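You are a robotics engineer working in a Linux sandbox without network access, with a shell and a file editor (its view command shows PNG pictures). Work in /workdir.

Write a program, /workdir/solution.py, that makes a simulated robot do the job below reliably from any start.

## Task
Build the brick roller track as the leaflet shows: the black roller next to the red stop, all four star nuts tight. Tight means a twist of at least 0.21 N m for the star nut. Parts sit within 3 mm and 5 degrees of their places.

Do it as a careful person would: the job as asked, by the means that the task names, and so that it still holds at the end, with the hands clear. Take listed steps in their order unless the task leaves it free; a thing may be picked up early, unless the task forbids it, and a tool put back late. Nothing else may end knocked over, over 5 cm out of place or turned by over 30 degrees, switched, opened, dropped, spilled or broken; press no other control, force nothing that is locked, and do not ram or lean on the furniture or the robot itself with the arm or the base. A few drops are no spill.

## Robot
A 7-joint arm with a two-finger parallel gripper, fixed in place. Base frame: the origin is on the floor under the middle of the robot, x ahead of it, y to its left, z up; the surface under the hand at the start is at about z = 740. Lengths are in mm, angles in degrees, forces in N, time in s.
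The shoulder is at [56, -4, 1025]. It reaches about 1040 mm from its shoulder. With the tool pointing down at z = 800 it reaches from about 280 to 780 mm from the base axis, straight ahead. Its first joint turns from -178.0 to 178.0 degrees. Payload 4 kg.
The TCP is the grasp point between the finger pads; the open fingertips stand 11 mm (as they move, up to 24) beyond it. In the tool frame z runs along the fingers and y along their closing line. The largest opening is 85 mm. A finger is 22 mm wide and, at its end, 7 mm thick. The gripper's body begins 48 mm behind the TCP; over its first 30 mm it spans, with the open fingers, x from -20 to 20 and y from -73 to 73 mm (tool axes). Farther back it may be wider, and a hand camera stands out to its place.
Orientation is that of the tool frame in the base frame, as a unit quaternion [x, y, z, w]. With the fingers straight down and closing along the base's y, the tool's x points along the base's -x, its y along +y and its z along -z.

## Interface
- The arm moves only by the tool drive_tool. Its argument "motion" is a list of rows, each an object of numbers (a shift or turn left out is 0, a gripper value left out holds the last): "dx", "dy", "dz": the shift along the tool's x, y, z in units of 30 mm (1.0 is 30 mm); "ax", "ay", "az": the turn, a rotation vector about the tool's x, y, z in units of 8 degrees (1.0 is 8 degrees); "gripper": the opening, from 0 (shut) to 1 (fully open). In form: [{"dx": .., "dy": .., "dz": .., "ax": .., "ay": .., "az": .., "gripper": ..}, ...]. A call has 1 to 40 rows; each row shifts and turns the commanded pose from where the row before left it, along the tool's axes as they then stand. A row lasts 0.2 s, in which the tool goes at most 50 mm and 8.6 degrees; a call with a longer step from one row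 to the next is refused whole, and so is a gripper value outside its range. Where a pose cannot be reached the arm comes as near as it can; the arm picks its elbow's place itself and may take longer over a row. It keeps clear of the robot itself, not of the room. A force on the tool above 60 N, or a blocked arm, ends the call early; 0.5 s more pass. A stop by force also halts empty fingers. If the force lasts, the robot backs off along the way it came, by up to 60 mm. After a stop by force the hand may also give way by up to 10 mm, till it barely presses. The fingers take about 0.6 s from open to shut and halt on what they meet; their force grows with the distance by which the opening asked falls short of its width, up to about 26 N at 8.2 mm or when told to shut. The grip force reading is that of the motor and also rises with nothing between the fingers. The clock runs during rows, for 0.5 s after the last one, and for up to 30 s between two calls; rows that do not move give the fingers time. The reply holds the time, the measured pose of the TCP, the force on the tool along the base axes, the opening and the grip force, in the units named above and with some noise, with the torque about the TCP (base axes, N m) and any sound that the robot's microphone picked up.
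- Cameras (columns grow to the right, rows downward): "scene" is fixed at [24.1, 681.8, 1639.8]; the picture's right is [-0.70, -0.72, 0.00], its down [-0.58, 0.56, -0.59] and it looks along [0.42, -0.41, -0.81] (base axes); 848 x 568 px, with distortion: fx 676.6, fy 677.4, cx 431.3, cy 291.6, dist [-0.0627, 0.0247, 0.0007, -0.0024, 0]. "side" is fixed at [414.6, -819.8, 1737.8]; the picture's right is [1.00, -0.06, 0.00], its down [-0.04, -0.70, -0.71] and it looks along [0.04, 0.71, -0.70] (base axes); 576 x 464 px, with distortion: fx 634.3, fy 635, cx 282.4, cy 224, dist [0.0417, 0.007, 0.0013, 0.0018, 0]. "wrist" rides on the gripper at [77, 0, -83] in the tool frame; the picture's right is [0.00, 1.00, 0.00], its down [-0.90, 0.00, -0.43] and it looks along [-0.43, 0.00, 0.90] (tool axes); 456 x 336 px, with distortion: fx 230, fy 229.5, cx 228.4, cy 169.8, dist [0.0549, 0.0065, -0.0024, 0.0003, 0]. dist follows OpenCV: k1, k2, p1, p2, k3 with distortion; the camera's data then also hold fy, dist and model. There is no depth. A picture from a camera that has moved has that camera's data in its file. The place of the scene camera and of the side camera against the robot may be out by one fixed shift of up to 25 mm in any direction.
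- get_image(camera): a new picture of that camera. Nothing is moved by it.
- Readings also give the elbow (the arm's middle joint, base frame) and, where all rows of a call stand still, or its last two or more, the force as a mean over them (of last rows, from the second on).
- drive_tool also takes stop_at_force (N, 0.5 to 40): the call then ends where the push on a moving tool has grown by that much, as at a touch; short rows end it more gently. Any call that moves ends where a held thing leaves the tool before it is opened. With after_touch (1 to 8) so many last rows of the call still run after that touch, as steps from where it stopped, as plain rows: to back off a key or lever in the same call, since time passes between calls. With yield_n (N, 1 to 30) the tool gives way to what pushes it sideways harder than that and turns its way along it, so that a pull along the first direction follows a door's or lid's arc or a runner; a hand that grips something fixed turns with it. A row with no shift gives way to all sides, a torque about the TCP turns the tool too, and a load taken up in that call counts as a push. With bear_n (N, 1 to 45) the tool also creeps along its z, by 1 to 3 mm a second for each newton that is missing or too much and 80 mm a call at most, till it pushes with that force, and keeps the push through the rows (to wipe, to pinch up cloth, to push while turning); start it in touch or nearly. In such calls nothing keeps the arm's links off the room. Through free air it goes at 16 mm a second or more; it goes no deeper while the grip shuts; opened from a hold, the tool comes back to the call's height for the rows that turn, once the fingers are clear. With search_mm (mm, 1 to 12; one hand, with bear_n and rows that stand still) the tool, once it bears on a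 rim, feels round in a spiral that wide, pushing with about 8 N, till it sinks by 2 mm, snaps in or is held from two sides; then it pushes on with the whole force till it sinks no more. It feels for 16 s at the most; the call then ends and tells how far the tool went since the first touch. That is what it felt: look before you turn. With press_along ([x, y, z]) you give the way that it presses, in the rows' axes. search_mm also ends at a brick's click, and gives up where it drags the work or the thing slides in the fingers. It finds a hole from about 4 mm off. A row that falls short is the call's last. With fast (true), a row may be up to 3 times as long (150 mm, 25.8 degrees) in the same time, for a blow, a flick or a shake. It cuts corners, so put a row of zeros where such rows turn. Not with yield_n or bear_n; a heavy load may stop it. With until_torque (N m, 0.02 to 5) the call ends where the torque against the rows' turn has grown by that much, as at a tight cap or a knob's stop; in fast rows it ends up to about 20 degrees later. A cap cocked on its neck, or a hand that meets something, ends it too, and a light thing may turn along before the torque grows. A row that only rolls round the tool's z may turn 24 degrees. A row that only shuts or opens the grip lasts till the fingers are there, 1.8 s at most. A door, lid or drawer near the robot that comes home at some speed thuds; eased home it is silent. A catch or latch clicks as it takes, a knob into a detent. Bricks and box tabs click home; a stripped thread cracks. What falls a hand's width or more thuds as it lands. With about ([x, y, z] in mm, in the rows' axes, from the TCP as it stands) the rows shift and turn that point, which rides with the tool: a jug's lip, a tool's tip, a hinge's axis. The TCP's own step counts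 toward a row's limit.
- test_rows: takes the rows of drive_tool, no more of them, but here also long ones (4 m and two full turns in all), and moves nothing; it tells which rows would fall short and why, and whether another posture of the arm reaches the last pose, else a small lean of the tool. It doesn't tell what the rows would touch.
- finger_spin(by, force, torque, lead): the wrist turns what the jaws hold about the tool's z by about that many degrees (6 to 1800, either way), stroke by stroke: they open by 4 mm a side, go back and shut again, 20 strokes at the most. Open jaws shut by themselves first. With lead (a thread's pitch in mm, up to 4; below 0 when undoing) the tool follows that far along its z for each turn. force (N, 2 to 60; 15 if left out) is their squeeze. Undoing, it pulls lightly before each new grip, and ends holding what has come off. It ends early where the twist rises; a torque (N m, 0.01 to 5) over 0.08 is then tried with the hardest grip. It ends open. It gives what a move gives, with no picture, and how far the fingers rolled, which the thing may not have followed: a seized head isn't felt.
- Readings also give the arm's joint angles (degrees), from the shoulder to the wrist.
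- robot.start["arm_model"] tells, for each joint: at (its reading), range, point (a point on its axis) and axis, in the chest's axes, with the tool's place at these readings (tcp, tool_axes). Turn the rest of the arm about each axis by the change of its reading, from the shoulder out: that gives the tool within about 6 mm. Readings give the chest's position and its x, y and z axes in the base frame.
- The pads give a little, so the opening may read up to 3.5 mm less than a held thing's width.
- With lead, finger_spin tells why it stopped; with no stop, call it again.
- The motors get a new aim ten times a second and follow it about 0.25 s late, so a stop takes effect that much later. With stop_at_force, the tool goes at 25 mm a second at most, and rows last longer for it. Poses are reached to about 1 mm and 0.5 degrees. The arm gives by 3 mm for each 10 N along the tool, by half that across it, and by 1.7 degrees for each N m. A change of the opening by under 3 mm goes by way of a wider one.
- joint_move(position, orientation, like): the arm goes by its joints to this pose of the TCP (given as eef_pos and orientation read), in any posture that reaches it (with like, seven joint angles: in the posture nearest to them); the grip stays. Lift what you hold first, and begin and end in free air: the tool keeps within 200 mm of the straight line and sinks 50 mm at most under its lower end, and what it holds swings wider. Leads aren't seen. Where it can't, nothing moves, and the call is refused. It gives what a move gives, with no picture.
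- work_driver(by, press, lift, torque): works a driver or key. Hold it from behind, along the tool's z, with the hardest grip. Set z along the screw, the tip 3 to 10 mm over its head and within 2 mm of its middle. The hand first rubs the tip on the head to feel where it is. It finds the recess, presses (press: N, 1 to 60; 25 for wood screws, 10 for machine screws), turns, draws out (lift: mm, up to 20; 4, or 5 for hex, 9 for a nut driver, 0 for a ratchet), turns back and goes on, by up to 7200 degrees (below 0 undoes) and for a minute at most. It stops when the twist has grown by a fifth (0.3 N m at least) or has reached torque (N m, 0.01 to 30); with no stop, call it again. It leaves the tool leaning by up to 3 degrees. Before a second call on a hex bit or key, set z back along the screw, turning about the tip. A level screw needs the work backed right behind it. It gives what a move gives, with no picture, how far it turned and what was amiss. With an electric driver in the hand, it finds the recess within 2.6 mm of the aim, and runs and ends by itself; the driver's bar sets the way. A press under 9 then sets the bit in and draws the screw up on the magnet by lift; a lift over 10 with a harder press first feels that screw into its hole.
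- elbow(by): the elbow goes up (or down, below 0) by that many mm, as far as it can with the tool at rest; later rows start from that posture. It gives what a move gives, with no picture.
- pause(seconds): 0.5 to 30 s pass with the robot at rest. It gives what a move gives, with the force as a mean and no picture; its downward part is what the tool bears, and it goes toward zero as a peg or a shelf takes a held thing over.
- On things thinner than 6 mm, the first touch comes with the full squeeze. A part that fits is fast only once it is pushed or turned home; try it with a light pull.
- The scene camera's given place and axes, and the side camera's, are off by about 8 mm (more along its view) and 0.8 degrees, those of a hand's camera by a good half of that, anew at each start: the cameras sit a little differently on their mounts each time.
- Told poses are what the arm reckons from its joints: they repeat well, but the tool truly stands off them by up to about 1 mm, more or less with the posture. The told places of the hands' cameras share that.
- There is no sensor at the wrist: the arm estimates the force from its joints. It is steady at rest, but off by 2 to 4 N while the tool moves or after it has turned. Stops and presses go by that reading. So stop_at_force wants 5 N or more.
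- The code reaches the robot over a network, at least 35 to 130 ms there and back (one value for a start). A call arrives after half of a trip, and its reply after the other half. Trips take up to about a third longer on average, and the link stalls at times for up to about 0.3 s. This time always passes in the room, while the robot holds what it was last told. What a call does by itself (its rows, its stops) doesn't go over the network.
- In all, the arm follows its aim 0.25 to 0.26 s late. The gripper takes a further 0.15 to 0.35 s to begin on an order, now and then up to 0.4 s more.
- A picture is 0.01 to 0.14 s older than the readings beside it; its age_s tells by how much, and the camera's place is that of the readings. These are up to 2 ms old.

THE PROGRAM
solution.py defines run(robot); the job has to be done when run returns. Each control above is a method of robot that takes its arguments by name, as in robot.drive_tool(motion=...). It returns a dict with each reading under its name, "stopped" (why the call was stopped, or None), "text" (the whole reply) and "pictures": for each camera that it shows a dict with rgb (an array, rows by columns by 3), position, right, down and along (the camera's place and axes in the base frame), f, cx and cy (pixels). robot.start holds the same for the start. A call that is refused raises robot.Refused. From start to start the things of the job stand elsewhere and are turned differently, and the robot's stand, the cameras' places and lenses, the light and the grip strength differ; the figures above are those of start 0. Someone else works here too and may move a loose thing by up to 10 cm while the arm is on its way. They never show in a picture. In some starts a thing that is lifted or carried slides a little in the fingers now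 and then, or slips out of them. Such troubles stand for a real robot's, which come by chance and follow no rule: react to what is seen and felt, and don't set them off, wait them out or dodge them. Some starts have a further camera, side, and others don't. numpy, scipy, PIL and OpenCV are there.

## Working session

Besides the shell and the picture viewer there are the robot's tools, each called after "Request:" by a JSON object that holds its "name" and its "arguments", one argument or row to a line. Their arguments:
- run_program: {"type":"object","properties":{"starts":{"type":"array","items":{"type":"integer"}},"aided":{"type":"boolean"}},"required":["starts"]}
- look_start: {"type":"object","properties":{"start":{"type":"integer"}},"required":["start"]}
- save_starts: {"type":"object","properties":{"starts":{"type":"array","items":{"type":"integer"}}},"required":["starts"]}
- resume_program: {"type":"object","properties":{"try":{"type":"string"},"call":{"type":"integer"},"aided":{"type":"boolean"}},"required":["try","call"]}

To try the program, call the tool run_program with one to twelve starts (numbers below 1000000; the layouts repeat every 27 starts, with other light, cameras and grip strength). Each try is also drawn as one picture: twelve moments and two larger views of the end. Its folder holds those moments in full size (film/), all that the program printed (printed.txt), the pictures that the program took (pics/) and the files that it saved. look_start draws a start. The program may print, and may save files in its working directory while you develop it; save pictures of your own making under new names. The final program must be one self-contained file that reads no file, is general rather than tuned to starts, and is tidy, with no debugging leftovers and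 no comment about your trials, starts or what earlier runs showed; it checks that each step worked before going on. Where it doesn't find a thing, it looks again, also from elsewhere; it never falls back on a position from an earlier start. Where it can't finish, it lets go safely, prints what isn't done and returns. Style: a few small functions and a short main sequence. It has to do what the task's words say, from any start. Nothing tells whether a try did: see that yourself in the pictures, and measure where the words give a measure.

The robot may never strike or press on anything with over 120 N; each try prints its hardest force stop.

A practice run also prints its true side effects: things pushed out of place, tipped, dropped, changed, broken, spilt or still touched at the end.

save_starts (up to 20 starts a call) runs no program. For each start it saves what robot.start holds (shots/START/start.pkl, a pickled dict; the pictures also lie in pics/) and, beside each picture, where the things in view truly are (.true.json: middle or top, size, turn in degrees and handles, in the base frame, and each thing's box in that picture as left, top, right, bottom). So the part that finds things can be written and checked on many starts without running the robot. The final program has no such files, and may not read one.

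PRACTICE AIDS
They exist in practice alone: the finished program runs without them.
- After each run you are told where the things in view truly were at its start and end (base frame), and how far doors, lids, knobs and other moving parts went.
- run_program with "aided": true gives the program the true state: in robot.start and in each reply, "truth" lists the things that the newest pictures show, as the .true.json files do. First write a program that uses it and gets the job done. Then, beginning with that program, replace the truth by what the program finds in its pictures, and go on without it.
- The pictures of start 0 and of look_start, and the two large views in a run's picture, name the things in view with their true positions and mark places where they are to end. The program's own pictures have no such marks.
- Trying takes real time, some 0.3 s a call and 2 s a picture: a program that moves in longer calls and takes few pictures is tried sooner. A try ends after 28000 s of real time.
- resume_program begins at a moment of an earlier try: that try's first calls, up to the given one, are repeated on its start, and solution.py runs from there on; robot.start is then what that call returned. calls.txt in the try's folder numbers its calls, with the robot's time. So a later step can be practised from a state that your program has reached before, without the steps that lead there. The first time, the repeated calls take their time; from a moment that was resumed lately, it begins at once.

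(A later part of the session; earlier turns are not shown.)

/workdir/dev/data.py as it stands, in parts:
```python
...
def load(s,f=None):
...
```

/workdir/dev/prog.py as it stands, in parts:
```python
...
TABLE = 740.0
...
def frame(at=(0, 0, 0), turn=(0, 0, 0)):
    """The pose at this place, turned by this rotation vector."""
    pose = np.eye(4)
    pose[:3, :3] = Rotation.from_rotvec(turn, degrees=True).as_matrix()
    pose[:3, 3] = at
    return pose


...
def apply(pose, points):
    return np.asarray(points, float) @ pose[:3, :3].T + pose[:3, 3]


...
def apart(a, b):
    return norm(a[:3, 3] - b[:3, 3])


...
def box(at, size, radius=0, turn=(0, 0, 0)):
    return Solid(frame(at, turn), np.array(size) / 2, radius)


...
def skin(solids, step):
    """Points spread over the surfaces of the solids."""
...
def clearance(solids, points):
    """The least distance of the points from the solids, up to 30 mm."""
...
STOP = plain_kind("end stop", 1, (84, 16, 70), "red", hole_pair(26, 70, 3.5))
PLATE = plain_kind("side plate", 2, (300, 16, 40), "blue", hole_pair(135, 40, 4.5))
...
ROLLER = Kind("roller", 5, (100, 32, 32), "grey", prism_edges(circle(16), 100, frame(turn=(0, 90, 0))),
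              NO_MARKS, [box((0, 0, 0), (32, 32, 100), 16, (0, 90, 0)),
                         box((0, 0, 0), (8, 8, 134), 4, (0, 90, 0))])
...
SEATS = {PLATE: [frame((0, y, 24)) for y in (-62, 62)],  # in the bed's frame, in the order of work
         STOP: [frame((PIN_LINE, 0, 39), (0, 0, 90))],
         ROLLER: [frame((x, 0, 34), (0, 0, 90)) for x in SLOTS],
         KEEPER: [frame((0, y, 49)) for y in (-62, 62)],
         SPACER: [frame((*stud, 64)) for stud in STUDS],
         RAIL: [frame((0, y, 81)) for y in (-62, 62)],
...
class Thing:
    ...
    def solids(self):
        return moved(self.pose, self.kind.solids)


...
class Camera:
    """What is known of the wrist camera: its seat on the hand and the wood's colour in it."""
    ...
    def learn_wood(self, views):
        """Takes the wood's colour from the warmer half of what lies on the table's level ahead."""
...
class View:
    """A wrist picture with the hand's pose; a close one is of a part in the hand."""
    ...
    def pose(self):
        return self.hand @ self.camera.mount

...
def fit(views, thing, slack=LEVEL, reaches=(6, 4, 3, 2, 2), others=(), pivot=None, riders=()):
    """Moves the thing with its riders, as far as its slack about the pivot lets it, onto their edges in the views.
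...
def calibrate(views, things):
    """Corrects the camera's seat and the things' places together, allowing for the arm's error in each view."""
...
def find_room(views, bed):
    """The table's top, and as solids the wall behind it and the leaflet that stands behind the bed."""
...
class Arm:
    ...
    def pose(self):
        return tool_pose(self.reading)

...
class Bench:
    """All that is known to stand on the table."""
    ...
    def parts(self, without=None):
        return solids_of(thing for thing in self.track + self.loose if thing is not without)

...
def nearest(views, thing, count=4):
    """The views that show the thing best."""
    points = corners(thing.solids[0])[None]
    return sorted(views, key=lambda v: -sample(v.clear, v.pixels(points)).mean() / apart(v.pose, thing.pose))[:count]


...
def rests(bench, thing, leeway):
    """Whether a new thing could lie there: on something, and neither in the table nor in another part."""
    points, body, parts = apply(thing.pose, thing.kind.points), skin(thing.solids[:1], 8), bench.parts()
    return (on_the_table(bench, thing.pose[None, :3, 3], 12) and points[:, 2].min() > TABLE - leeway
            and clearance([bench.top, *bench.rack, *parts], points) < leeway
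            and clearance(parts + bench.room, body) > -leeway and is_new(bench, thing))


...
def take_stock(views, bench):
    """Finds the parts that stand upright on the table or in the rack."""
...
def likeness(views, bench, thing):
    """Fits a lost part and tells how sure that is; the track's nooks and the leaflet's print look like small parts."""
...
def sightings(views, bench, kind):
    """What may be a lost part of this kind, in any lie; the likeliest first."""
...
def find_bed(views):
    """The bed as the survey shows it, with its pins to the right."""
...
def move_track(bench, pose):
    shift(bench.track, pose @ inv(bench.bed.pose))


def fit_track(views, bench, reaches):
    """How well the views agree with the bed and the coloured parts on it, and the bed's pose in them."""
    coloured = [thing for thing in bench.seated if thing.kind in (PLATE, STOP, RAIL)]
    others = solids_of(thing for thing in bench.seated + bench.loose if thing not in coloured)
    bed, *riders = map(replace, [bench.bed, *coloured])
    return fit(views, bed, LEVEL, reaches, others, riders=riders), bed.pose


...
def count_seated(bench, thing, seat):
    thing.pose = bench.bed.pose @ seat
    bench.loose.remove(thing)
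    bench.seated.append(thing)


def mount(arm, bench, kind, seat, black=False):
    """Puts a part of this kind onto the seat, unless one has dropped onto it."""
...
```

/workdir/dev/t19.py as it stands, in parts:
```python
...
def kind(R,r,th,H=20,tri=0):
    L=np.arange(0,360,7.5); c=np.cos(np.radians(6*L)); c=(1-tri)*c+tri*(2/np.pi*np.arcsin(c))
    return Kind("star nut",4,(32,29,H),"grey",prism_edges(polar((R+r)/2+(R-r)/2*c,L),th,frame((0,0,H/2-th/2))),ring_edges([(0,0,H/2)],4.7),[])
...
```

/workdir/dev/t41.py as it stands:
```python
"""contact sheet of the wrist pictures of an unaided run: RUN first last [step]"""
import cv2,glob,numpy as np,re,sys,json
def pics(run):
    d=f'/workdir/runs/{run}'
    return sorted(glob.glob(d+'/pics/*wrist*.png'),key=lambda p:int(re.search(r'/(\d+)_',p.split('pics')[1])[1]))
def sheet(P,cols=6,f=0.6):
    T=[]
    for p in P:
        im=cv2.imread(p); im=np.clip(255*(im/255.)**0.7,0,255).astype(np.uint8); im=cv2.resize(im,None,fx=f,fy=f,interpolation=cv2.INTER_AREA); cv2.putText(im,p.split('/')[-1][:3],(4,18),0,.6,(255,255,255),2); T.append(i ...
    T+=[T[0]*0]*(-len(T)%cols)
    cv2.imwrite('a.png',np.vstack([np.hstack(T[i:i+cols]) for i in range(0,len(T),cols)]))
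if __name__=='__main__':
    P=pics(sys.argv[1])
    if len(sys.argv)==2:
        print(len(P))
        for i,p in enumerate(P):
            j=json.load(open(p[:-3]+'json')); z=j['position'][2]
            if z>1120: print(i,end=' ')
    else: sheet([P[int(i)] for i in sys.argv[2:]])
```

```bash
cd /workdir/dev; cat ../runs/052_start72/pics/010_wrist.json; echo; python3 - <<'E'
from t41 import *
P=pics('052_start72')
for i,p in enumerate(P[:175]):
    j=json.load(open(p[:-3]+'json')); print(i,p.split('/')[-1][:4],np.round(j['position']).astype(int).tolist(),end=' | ')
E
```

```text
{"position": [494.4, -204.1, 1176.4], "right": [-0.4208, -0.9071, -0.0067], "down": [-0.8744, 0.4037, 0.2692], "along": [-0.2415, 0.1192, -0.9631], "f": 230.0, "cx": 228.4, "cy": 169.8, "fy": 229.5, "dist": [0.0549, 0.0065, -0.0024, 0.0003, 0], "model": "radial", "age_s": 0.085}
0 000_ [372, -96, 1208] | 1 010_ [494, -204, 1176] | 2 012_ [540, 25, 1177] | 3 015_ [472, 247, 1177] | 4 017_ [308, 412, 1178] | 5 019_ [347, 538, 1196] | 6 022_ [499, 422, 1196] | 7 024_ [632, 206, 1196] | 8 026_ [667, -24, 1195] | 9 029_ [615, -250, 1194] | 10 033_ [572, 272, 1055] | 11 036_ [544, 222, 1029] | 12 040_ [538, 277, 1073] | 13 043_ [602, 277, 1044] | 14 047_ [563, 283, 1056] | 15 052_ [545, 84, 900] | 16 055_ [653, 90, 900] | 17 059_ [661, -16, 900] | 18 062_ [551, -25, 899] | 19 067_ [596, 486, 964] | 20 069_ [595, 484, 908] | 21 071_ [596, 484, 878] | 22 075_ [596, 485, 918] | 23 078_ [551, 330, 995] | 24 082_ [551, 330, 973] | 25 094_ [557, 265, 1056] | 26 097_ [528, 215, 1029] | 27 101_ [522, 270, 1073] | 28 104_ [588, 270, 1044] | 29 107_ [546, 275, 1056] | 30 111_ [584, 31, 964] | 31 113_ [584, 30, 908] | 32 115_ [583, 31, 878] | 33 118_ [583, 31, 917] | 34 122_ [659, 331, 994] | 35 126_ [659, 330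, 973] | 36 134_ [479, 105, 993] | 37 136_ [479, 104, 938] | 38 139_ [478, 104, 908] | 39 142_ [479, 104, 948] | 40 145_ [659, 130, 948] | 41 148_ [660, 131, 928] | 42 156_ [514, 304, 960] | 43 158_ [513, 304, 906] | 44 161_ [514, 303, 876] | 45 164_ [514, 304, 916] | 46 175_ [497, -203, 1178] | 47 177_ [541, 26, 1178] | 48 180_ [472, 248, 1177] | 49 182_ [307, 413, 1176] | 50 184_ [344, 539, 1194] | 51 186_ [498, 424, 1194] | 52 188_ [632, 209, 1195] | 53 190_ [669, -21, 1196] | 54 193_ [617, -247, 1196] | 55 196_ [559, 266, 1056] | 56 199_ [530, 215, 1029] | 57 202_ [523, 269, 1074] | 58 206_ [587, 270, 1044] | 59 209_ [548, 276, 1056] | 60 213_ [436, 344, 978] | 61 216_ [447, 242, 987] | 62 219_ [465, 288, 992] | 63 223_ [414, 289, 987] | 64 226_ [507, 244, 977] | 65 236_ [433, 359, 976] | 66 240_ [447, 257, 985] | 67 243_ [464, 304, 990] | 68 246_ [414, 301, 985] | 69 249_ [507, 260, 977] | 70 259_ [433, 364, 977] | 71 263_ [448, 262, 986] | 72 266_ [464, 310, 991] | 73 269_ [413, 307, 987] | 74 272_ [508, 267, 977] | 75 282_ [525, -118, 1174] | 76 284_ [526, 115, 1176] | 77 286_ [417, 321, 1176] | 78 288_ [224, 452, 1177] | 79 290_ [238, 581, 1196] | 80 292_ [409, 498, 1196] | 81 294_ [582, 312, 1194] | 82 296_ [660, 93, 1193] | 83 299_ [652, -140, 1192] | 84 302_ [557, 265, 1055] | 85 305_ [530, 216, 1029] | 86 308_ [524, 270, 1074] | 87 311_ [587, 270, 1044] | 88 314_ [549, 275, 1056] | 89 318_ [438, 357, 983] | 90 321_ [450, 254, 993] | 91 324_ [468, 301, 998] | 92 327_ [415, 300, 992] | 93 330_ [509, 256, 984] | 94 334_ [468, 319, 1019] | 95 337_ [471, 216, 1029] | 96 340_ [491, 261, 1034] | 97 343_ [441, 262, 1029] | 98 346_ [531, 213, 1020] | 99 349_ [457, 229, 1009] | 100 352_ [445, 128, 1018] | 101 355_ [472, 168, 1023] | 102 359_ [422, 180, 1019] | 103 362_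 [503, 116, 1009] | 104 365_ [602, 232, 986] | 105 368_ [580, 133, 996] | 106 371_ [610, 171, 1001] | 107 374_ [563, 187, 996] | 108 377_ [637, 116, 987] | 109 387_ [450, -283, 1178] | 110 389_ [537, -66, 1176] | 111 391_ [512, 165, 1177] | 112 393_ [382, 358, 1176] | 113 395_ [444, 474, 1194] | 114 397_ [571, 332, 1194] | 115 399_ [662, 95, 1194] | 116 401_ [654, -137, 1194] | 117 403_ [560, -350, 1194] | 118 407_ [562, 265, 1054] | 119 410_ [530, 216, 1030] | 120 413_ [522, 270, 1073] | 121 416_ [587, 271, 1044] | 122 419_ [550, 275, 1056] | 123 423_ [438, 355, 984] | 124 426_ [450, 255, 992] | 125 429_ [467, 302, 998] | 126 432_ [417, 299, 993] | 127 435_ [510, 258, 985] | 128 438_ [457, 403, 1009] | 129 441_ [474, 301, 1019] | 130 444_ [488, 350, 1023] | 131 448_ [438, 346, 1018] | 132 451_ [533, 308, 1010] | 133 460_ [496, -204, 1175] | 134 462_ [540, 25, 1175] | 135 464_ [472, 248, 1175] | 136 466_ [308, 412, 1176] | 137 468_ [347, 537, 1194] | 138 470_ [499, 423, 1194] | 139 472_ [632, 207, 1193] | 140 474_ [668, -23, 1193] | 141 477_ [614, -250, 1193] | 142 480_ [559, 266, 1054] | 143 483_ [529, 215, 1029] | 144 486_ [523, 270, 1073] | 145 489_ [589, 270, 1044] | 146 492_ [548, 275, 1056] | 147 496_ [434, 357, 978] | 148 499_ [447, 255, 987] | 149 502_ [462, 303, 992] | 150 505_ [414, 300, 987] | 151 508_ [507, 260, 978] | 152 518_ [438, 369, 979] | 153 521_ [452, 269, 988] | 154 524_ [468, 317, 993] | 155 527_ [418, 313, 988] | 156 530_ [510, 274, 979] | 157 533_ [524, 302, 953] | 158 535_ [522, 303, 898] | 159 537_ [523, 302, 869] | 160 540_ [523, 302, 909] | 161 543_ [669, 205, 908] | 162 546_ [669, 206, 888] | 163 559_ [522, 199, 950] | 164 561_ [522, 199, 896] | 165 563_ [523, 199, 866] | 166 566_ [523, 199, 906] | 167 569_ [668, 220, 912] | 168 573_ [670, 221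, 891] | 169 586_ [512, 250, 956] | 170 588_ [513, 252, 902] | 171 590_ [513, 250, 872] | 172 593_ [513, 252, 912] | 173 596_ [658, 272, 918] | 174 599_ [657, 273, 897] | 
```

```bash
cd /workdir/dev; cat > t42.py <<'E'
import json,pickle,sys,numpy as np,cv2
from t41 import pics
import prog; from prog import *
np.set_printoptions(precision=2,suppress=True,linewidth=200)
P=pics('052_start72')
st=pickle.load(open('/workdir/shots/0/start.pkl','rb'))
cam=Camera(st); told=cam.mount.copy()
def view(i):
    j=json.load(open(P[i][:-3]+'json')); j['rgb']=cv2.imread(P[i])[...,::-1]
    ax=Rotation.from_matrix(np.transpose([j[k] for k in("right","down","along")]))
    return View(cam,j,frame(j['position'],ax.as_rotvec(degrees=True))@inv(told),85)
V=lambda a,b:[view(i) for i in range(a,b+1)]
def build():
    views=V(1,9); cam.learn_wood(views); bed=find_bed(views); bench=Bench(bed,*find_room(views,bed))
    views+=V(10,14); calibrate(views,[bed]); bench.top,bench.room=find_room(views,bed); take_stock(views,bench)
    x,y=np.median([t.pose[:2,3] for t in bench.loose if t.kind is ROLLER],0)
    bench.rack=[box((x,y,TABLE),(128,260,6)),*(box((x+s,y,TABLE+10),(8,260,20)) for s in(60,-60))]
    views+=V(15,18); calibrate(views,[bed]+[t for t in bench.loose if t.kind is not ROLLER])
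    for t in bench.loose: print(t.kind.name,t.black,t.pose[:3,3],np.degrees(np.arctan2(t.pose[1,0],t.pose[0,0])).round())
    for k in(PLATE,STOP):
        for s in SEATS[k]: count_seated(bench,next(t for t in bench.loose if t.kind is k),s)
    move_track(bench,frame((-14,0,0))@bed.pose)
    a,p=fit_track(V(55,59),bench,(12,8,6,4,3,2,2)); move_track(bench,p); print(a)
    bench.loose=[t for t in bench.loose if not t.black]
    return bench
if __name__=='__main__':
    bench=build()
    for sb,(s0,s1),closes in((1,(46,59),(60,65,70)),(2,(75,88),(89,94)),(3,(109,122),(123,128)),(4,(133,146),(147,152))):
        bench.setbacks=sb; views=V(s0,s1)
        for t in list(bench.loose):
            if t.kind is ROLLER:
                s=replace(t); a=fit(nearest(views,s),s,others=bench.parts(t)); print('  keep',round(a,2),s.pose[:3,3],apart(s.pose,t.pose).round(1))
        S=list(islice(sightings(views,bench,ROLLER),4))
        print('search',sb,[t.pose[:3,3] for t in S])
        for t,c in zip(S,closes):
            vs=V(c,c+4)+nearest(views,t,2); q=likeness(vs,bench,t)
            pts=apply(t.pose,t.kind.points)
            print('   exam',round(q,2),t.pose[:3,3],t.pose[:3,0],rests(bench,t,4.5),'low',pts[:,2].min().round(1),clearance([bench.top,*bench.rack,*bench.parts()],pts),clearance(bench.parts()+bench.room,skin(t.solids[:1],8)))
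E
time python3 t42.py
```

```text
side plate False [524.68  24.15 760.  ] 6.0
side plate False [536.49 483.32 760.  ] 2.0
guide rail False [546.77 576.34 747.  ] 0.0
guide rail False [543.79 -89.51 747.  ] 171.0
end stop False [420.18  98.   775.  ] 6.0
keeper bar False [556.82 536.02 745.  ] 177.0
keeper bar False [546.87 -24.37 745.  ] -0.0
roller False [453.04 198.94 758.69] 0.0
roller False [452.79 251.34 758.69] 0.0
roller False [452.64 147.4  758.69] -1.0
roller True [453.59 304.32 758.69] 1.0
roller False [452.56 355.08 758.69] 0.0
spacer False [735.58 704.45 750.  ] 1.0
spacer False [731.39 -16.76 750.  ] -4.0
spacer False [ 560.46 -192.03  750.  ] 4.0
spacer False [642.47 621.11 750.  ] 4.0
star nut False [476.27 716.23 749.5 ] 49.0
star nut False [ 772.58 -125.56  749.5 ] 15.0
star nut False [ 440.91 -154.11  749.5 ] 9.0
star nut False [774.08 543.55 749.5 ] 31.0
0.7967078189300412
  keep 0.88 [453.17 198.8  758.69] 0.2
  keep 0.52 [452.91 250.83 758.69] 0.5
  keep 0.82 [453.07 147.39 758.69] 0.4
  keep 0.86 [452.56 355.14 758.69] 0.1
search 1 [array([453.44, 281.24, 770.59])]
   exam 0.73 [452.77 281.76 768.26] [1. 0. 0.] True low 752.6 -0.02587292798762597 -0.02587292798762597
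  keep 0.85 [453.01 198.95 758.69] 0.0
  keep 0.77 [453.04 250.92 758.69] 0.5
  keep 0.85 [452.85 147.11 758.69] 0.4
  keep 0.86 [452.6  355.1  758.69] 0.0
search 2 [array([455.58, 293.97, 775.01]), array([478.83, 209.16, 805.09]), array([597.25, 167.87, 777.75])]
   exam 0.67 [453.23 294.01 772.69] [ 1. -0.  0.] False low 757.0 5.543944639615802 12.968197185771217
   exam 0.58 [465.12 199.51 761.2 ] [ 1.   -0.   -0.03] False low 743.8 -15.226611803909373 -11.977128214829783
  keep 0.86 [452.98 199.02 758.69] 0.1
  keep 0.87 [453.05 250.91 758.69] 0.5
  keep 0.79 [452.91 147.86 758.69] 0.5
  keep 0.87 [452.93 354.99 758.69] 0.4
search 3 [array([455.75, 293.87, 774.79]), array([477.04, 341.88, 800.53]), array([482.8 , 536.38, 758.36])]
   exam 0.69 [453.32 293.89 772.63] [1. 0. 0.] False low 756.9 5.443978054858235 12.934184088560375
   exam 0.32 [468.17 343.45 800.93] [-0.94  0.09 -0.34] False low 769.1 -4.73693063995265 -4.73693063995265
  keep 0.87 [453.09 198.86 758.69] 0.1
  keep 0.8 [453.13 250.85 758.69] 0.6
  keep 0.79 [453.06 147.66 758.69] 0.5
  keep 0.84 [452.68 355.19 758.69] 0.2
search 4 [array([453.09, 294.31, 772.41]), array([597.6 , 168.15, 777.9 ])]
   exam 0.74 [452.74 294.27 769.73] [-1. -0.  0.] False low 754.0 5.734208953991811 12.315698998682532
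   exam 0.31 [595.82 157.32 769.46] [-0.88 -0.17 -0.43] False low 733.6 -6.390603863927595 -3.7670215734449357
real	2m17.896s
user	2m19.221s
sys	0m0.985s
```

```bash
cd /workdir; ls shots/0/pics; python3 - <<'E'
import json,glob
for s in (0,5,11):
    for f in sorted(glob.glob(f'shots/{s}/pics/*scene*.true.json')):
        j=json.load(open(f)); T=j['things'] if isinstance(j,dict) else j
        for t in T:
            if 'rack' in t['name'] or 'roller' in t['name'] or 'cradle' in t['name']: print(s,{k:v for k,v in t.items() if k!='box'})
E
cd dev; python3 - <<'E'
from t41 import *
P=pics('052_start72'); sheet([P[i] for i in (42,60,62,89,90,91,147,149,157)],3,1.0)
E
```

```text
000_scene.json
000_scene.png
000_scene.true.json
000_side.json
000_side.png
000_side.true.json
000_wrist.json
000_wrist.png
000_wrist.true.json
0 {'name': 'track bed', 'centre': [578.0, 250.0, 791.0], 'size': [330.0, 150.0, 103.0], 'yaw': -90.0, 'tilt': 0, 'foot_top_z': [740.0, 843.0]}
0 {'name': 'steel roller', 'centre': [405.0, 251.0, 759.0], 'size': [32.0, 134.0, 32.0], 'yaw': -90.0, 'tilt': 9, 'foot_top_z': [741.0, 777.0]}
0 {'name': 'steel roller', 'centre': [405.0, 199.0, 759.0], 'size': [32.0, 134.0, 32.0], 'yaw': -90.0, 'tilt': 9, 'foot_top_z': [741.0, 777.0]}
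0 {'name': 'steel roller', 'centre': [405.0, 147.0, 759.0], 'size': [32.0, 134.0, 32.0], 'yaw': -90.0, 'tilt': 9, 'foot_top_z': [741.0, 777.0]}
0 {'name': 'steel roller', 'centre': [405.0, 354.0, 759.0], 'size': [32.0, 134.0, 32.0], 'yaw': -90.0, 'tilt': 9, 'foot_top_z': [741.0, 777.0]}
0 {'name': 'brake roller', 'centre': [405.0, 303.0, 759.0], 'size': [32.0, 134.0, 32.0], 'yaw': -90.0, 'tilt': 9, 'foot_top_z': [741.0, 777.0]}
5 {'name': 'track bed', 'centre': [624.0, 260.0, 791.0], 'size': [330.0, 150.0, 103.0], 'yaw': -90.0, 'tilt': 0, 'foot_top_z': [740.0, 843.0]}
5 {'name': 'steel roller', 'centre': [455.0, 251.0, 759.0], 'size': [32.0, 134.0, 32.0], 'yaw': -90.0, 'tilt': 9, 'foot_top_z': [741.0, 777.0]}
5 {'name': 'steel roller', 'centre': [455.0, 199.0, 759.0], 'size': [32.0, 134.0, 32.0], 'yaw': -90.0, 'tilt': 9, 'foot_top_z': [741.0, 777.0]}
5 {'name': 'steel roller', 'centre': [455.0, 147.0, 759.0], 'size': [32.0, 134.0, 32.0], 'yaw': -90.0, 'tilt': 9, 'foot_top_z': [741.0, 777.0]}
5 {'name': 'steel roller', 'centre': [455.0, 353.0, 759.0], 'size': [32.0, 134.0, 32.0], 'yaw': -90.0, 'tilt': 9, 'foot_top_z': [741.0, 777.0]}
5 {'name': 'brake roller', 'centre': [455.0, 303.0, 759.0], 'size': [32.0, 134.0, 32.0], 'yaw': -90.0, 'tilt': 9, 'foot_top_z': [741.0, 777.0]}
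11 {'name': 'track bed', 'centre': [577.0, 299.0, 791.0], 'size': [330.0, 150.0, 103.0], 'yaw': -90.0, 'tilt': 0, 'foot_top_z': [740.0, 843.0]}
11 {'name': 'steel roller', 'centre': [405.0, 301.0, 759.0], 'size': [32.0, 134.0, 32.0], 'yaw': -90.0, 'tilt': 9, 'foot_top_z': [741.0, 777.0]}
11 {'name': 'steel roller', 'centre': [405.0, 249.0, 759.0], 'size': [32.0, 134.0, 32.0], 'yaw': -90.0, 'tilt': 9, 'foot_top_z': [741.0, 777.0]}
11 {'name': 'steel roller', 'centre': [405.0, 197.0, 759.0], 'size': [32.0, 134.0, 32.0], 'yaw': -90.0, 'tilt': 9, 'foot_top_z': [741.0, 777.0]}
11 {'name': 'steel roller', 'centre': [405.0, 404.0, 759.0], 'size': [32.0, 134.0, 32.0], 'yaw': -90.0, 'tilt': 9, 'foot_top_z': [741.0, 777.0]}
11 {'name': 'brake roller', 'centre': [405.0, 353.0, 759.0], 'size': [32.0, 134.0, 32.0], 'yaw': -90.0, 'tilt': 9, 'foot_top_z': [741.0, 777.0]}
```

View /workdir/dev/a.png

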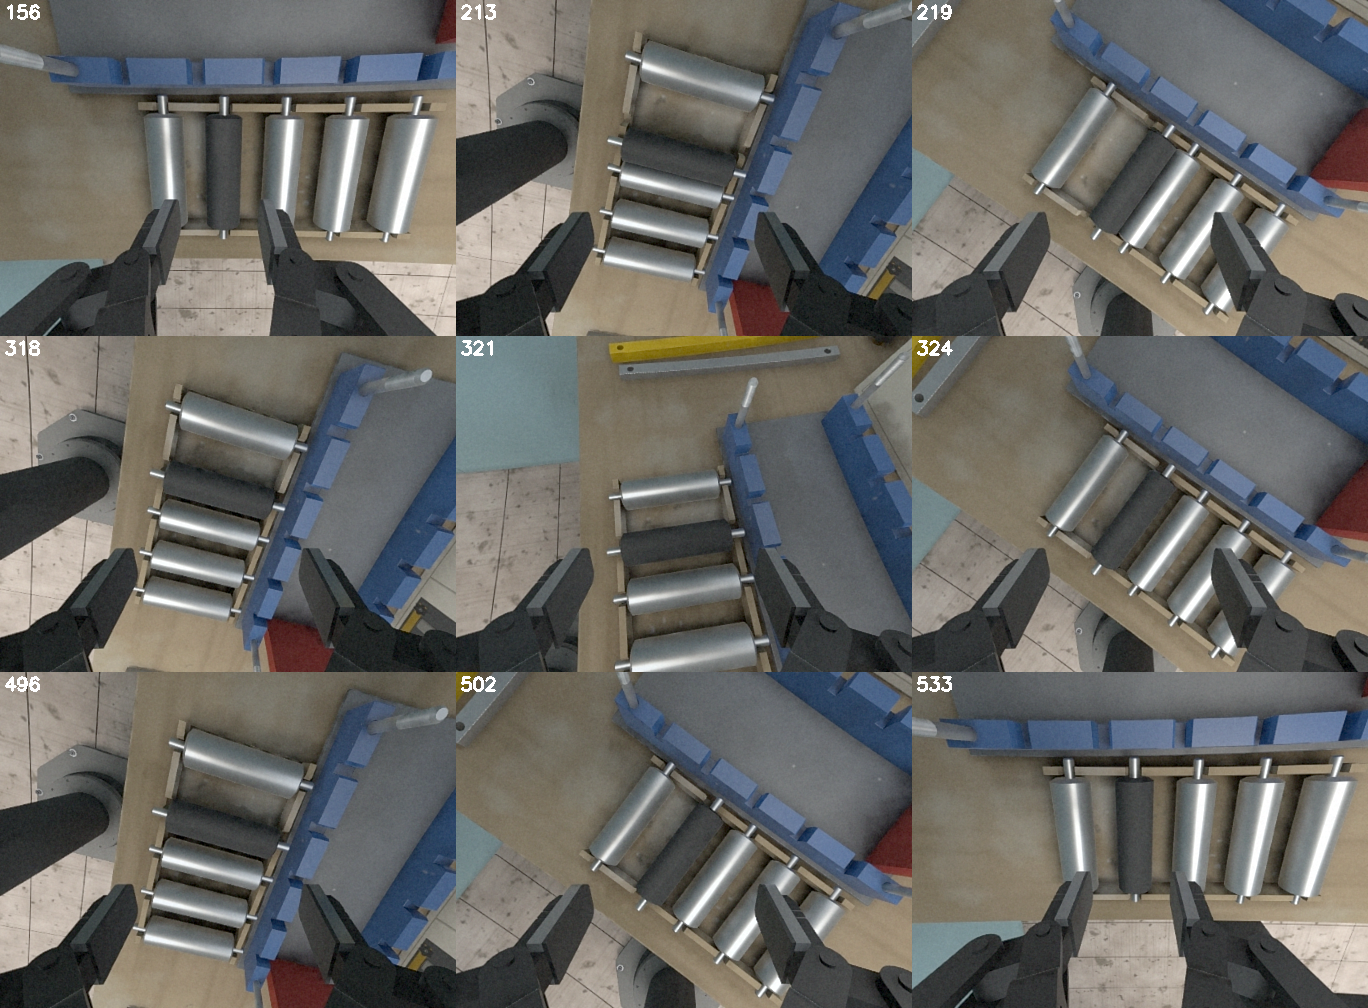

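```bash
cd /workdir; cat dev/dry.py | head -60; cat dev/build.sh; grep -n "TABLE + 10" src/*
```

```text
"""planner-only run on the saved surveys"""
from data import *
import time,sys,os
KN={k.name:k for k in KINDS+(BED,)}
def bench_of(s):
    f=f'/workdir/data/bench{s}.pkl'
    if not os.path.exists(f):
        cam,V,tr=load(s); S=V['survey']
        _,bed=next(candidates(S,BED))
        if bed.pose[1,0]>0: bed.pose=bed.pose@frame(turn=(0,0,180))
        fit(S,bed,reaches=(8,6,4)); fit(S+V['calib'],bed,reaches=(8,6,4,3,2,2,2),calibrate=True)
        b=Bench(bed,*find_room(S,bed)); take_stock(S,b)
        pickle.dump((bed.pose,b.top,b.room,[(t.kind.name,t.pose,t.black) for t in b.loose]),open(f,'wb'))
    bp,top,room,loose=pickle.load(open(f,'rb'))
    b=Bench(Thing(BED,bp),top,[room[1],room[0],box((room[0].pose[0,3]-75,0,1500),(50,3000,880))]); b.loose=[Thing(KN[n],p,k) for n,p,k in loose]
    x,y,_=np.mean([t.pose[:3,3] for t in b.loose if t.kind is ROLLER],0)
    b.rack=[box((x+side,y,TABLE+10),(8,260,20)) for side in(60,-60)]+[box((x,y,TABLE),(128,260,6))]
    return b
class Fake(Arm):
    def __init__(s): s.aim=hand_at((450,0,1080),-180,10); s.load=None; s.w=85; s.reading={'wrist_force':[0,0,0]}
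    pose=property(lambda s:s.aim); width=property(lambda s:s.w)
    def follow(s,moves,opening=None,rest=0,**o):
        for m in moves:
            if np.isscalar(m): s.w=m
            else: s.aim=m
        if opening is not None: s.w=opening
        return True
    def look(s): return None
    def can_follow(s,p): return True
out=[]
def tilt(h): return round(np.degrees(np.arccos(min(1,-h[2,2]))))
def pick(arm,bench,thing,grasp):
    hand,opening=hand_for(thing,grasp); travel(arm,bench,raised(hand,prog.LOOK),opening)
    arm.aim=raised(hand,40); arm.w=grasp.width; arm.load,arm.hold=thing,inv(grasp.hand); out.append('%s%d%s'%(thing.kind.name.split()[-1][:2],tilt(hand),'s%d'%grasp.swing*bool(grasp.swing)))
def press(arm,bench,seat): arm.aim=bench.bed.pose@seat@inv(arm.hold)
def tighten(arm,bench,stud):
    seat=bench.bed.pose@stud; P=stroke_poses(bench,bench.seated[-1],seat[:3,3]); out.append('T%d'%tilt(P[0]))
    for p in P[::-12]: travel(arm,bench,raised(p,40),44)
sd=prog.set_down
def set_down(arm,bench,place): out.append('->%s'%place[:3,3].round().astype(int).tolist()); sd(arm,bench,place)
def lb(arm,bench):
    n=len(out); f=prog.fit; prog.fit=lambda v,*a,**k:(out.append('V%d'%len(v)) if len(v)<4 else 0) or 1
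    LB(arm,bench); prog.fit=f
LB=prog.locate_bed
def unw(arm,solids): out.append('U'); arm.aim=hand_at((480,0,1050),-180,10)
prog.unwind=unw
prog.examine=lambda *a:0; prog.pick=pick; prog.enter=lambda *a:0; prog.press_home=press; prog.tighten=tighten; prog.see_hold=lambda a:0; prog.set_down=set_down; prog.locate_bed=lb
if __name__=='__main__':
  for s in map(int,sys.argv[1:]):
    b=bench_of(s); arm=Fake(); out.clear(); t=time.time(); m=[k.name for k in missing(b)]
    for name,f,*a in prog.steps():
        try: f(arm,b,*a)
        except Trouble as e:
            out.append('!!%s: %s'%(name,e)); arm.load=None; arm.aim=raised(arm.aim,150)
            if f is prog.mount and a[0] is not SPACER: break
    print(s,m or '','%.0fs'%(time.time()-t),' '.join(out),flush=True)
cd /workdir; cat src/p*.py > dev/prog.py
src/p5_work.py:228:                  *(box((x + side, y, TABLE + 10), (8, 260, 20)) for side in (60, -60))]
```

```bash
cd /workdir; sed -i 's/box((x + side, y, TABLE + 10), (8, 260, 20))/box((x + side, y, TABLE + 13), (8, 260, 26))/' src/p5_work.py; sh dev/build.sh; diff dev/prog.py solution.py; cd dev; ls ../data/bench*.pkl | wc -l
sed -e 's/TABLE+10),(8,260,20))/TABLE+H\/2),(8,260,H))/' -e 's/^import time,sys,os/import time,sys,os\nH=float(os.environ["H"])/' -e 's/^def set_down(arm,bench,place)/prog.centre_roller=lambda *a:0\ndef set_down(arm,bench,place)/' dry.py > dry2.py
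export OMP_NUM_THREADS=1 OPENBLAS_NUM_THREADS=1
L=$(ls ../data/bench*.pkl | sed 's/.*bench//; s/.pkl//' | sort -n | head -27 | tr '\n' ' ')
(H=20 timeout 500 python3 dry2.py $L > d20.txt 2>&1 &) ; H=26 timeout 500 python3 dry2.py $L > d26.txt 2>&1; sleep 5; wc -l d20.txt d26.txt; diff <(sed 's/ [0-9]*s / /' d20.txt) <(sed 's/ [0-9]*s / /' d26.txt); head -3 d26.txt; grep -c '!!' d26.txt
```

```text
1333c1333
<                   *(box((x + side, y, TABLE + 13), (8, 260, 26)) for side in (60, -60))]
---
>                   *(box((x + side, y, TABLE + 10), (8, 260, 20)) for side in (60, -60))]
27
  27 d20.txt
  27 d26.txt
  54 total
14c14
< 13 ['spacer'] pl10 pl10 st10 ro10 ro10 ro10 ro10 ro10 ba35 ba15 sp10 sp15 sp10 !!spacer 4: no spacer was found ra10 ra40 nu10 T10 nu15 T10 nu10 T10 nu10 T10
---
> 13 ['spacer'] pl10 pl10 st10 ro10 ro10 ro10 ro10 ro10 ba35 ba15 sp10 sp10 sp10 !!spacer 4: no spacer was found ra10 ra40 nu10 T10 nu15 T10 nu10 T10 nu10 T10
0  3s pl0 pl10 st10 ro10 ro0 ro10 ro10 ro10 ba10 ba35 sp10 sp40 sp10 sp10 ra45 ra10 nu10 T10 nu20 T10 nu45 T10 nu10 T10
1 ['star nut'] 2s pl15 pl15 st10 ro10 ro10 ro10 ro10 ro10 ba35 ba15 sp10 sp30 sp10 sp10 ra45 ra15 nu10 T10 nu30 T20 nu10 T10 !!star nut 4: no star nut was found
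2  4s pl10 pl10 st10 ro10 ro10 ro10 ro10 ro10 ba35 ba15 sp10 sp10 sp35 U sp40 ra45 ra10 nu10 T10 nu35 T10 nu10 T10 nu10 T10
8
```

```bash
cd /workdir; cp solution.py dev/solution_052.py; cp dev/prog.py solution.py; python3 -c "import solution; print('ok')"; rm -rf __pycache__
```

```text
ok
```

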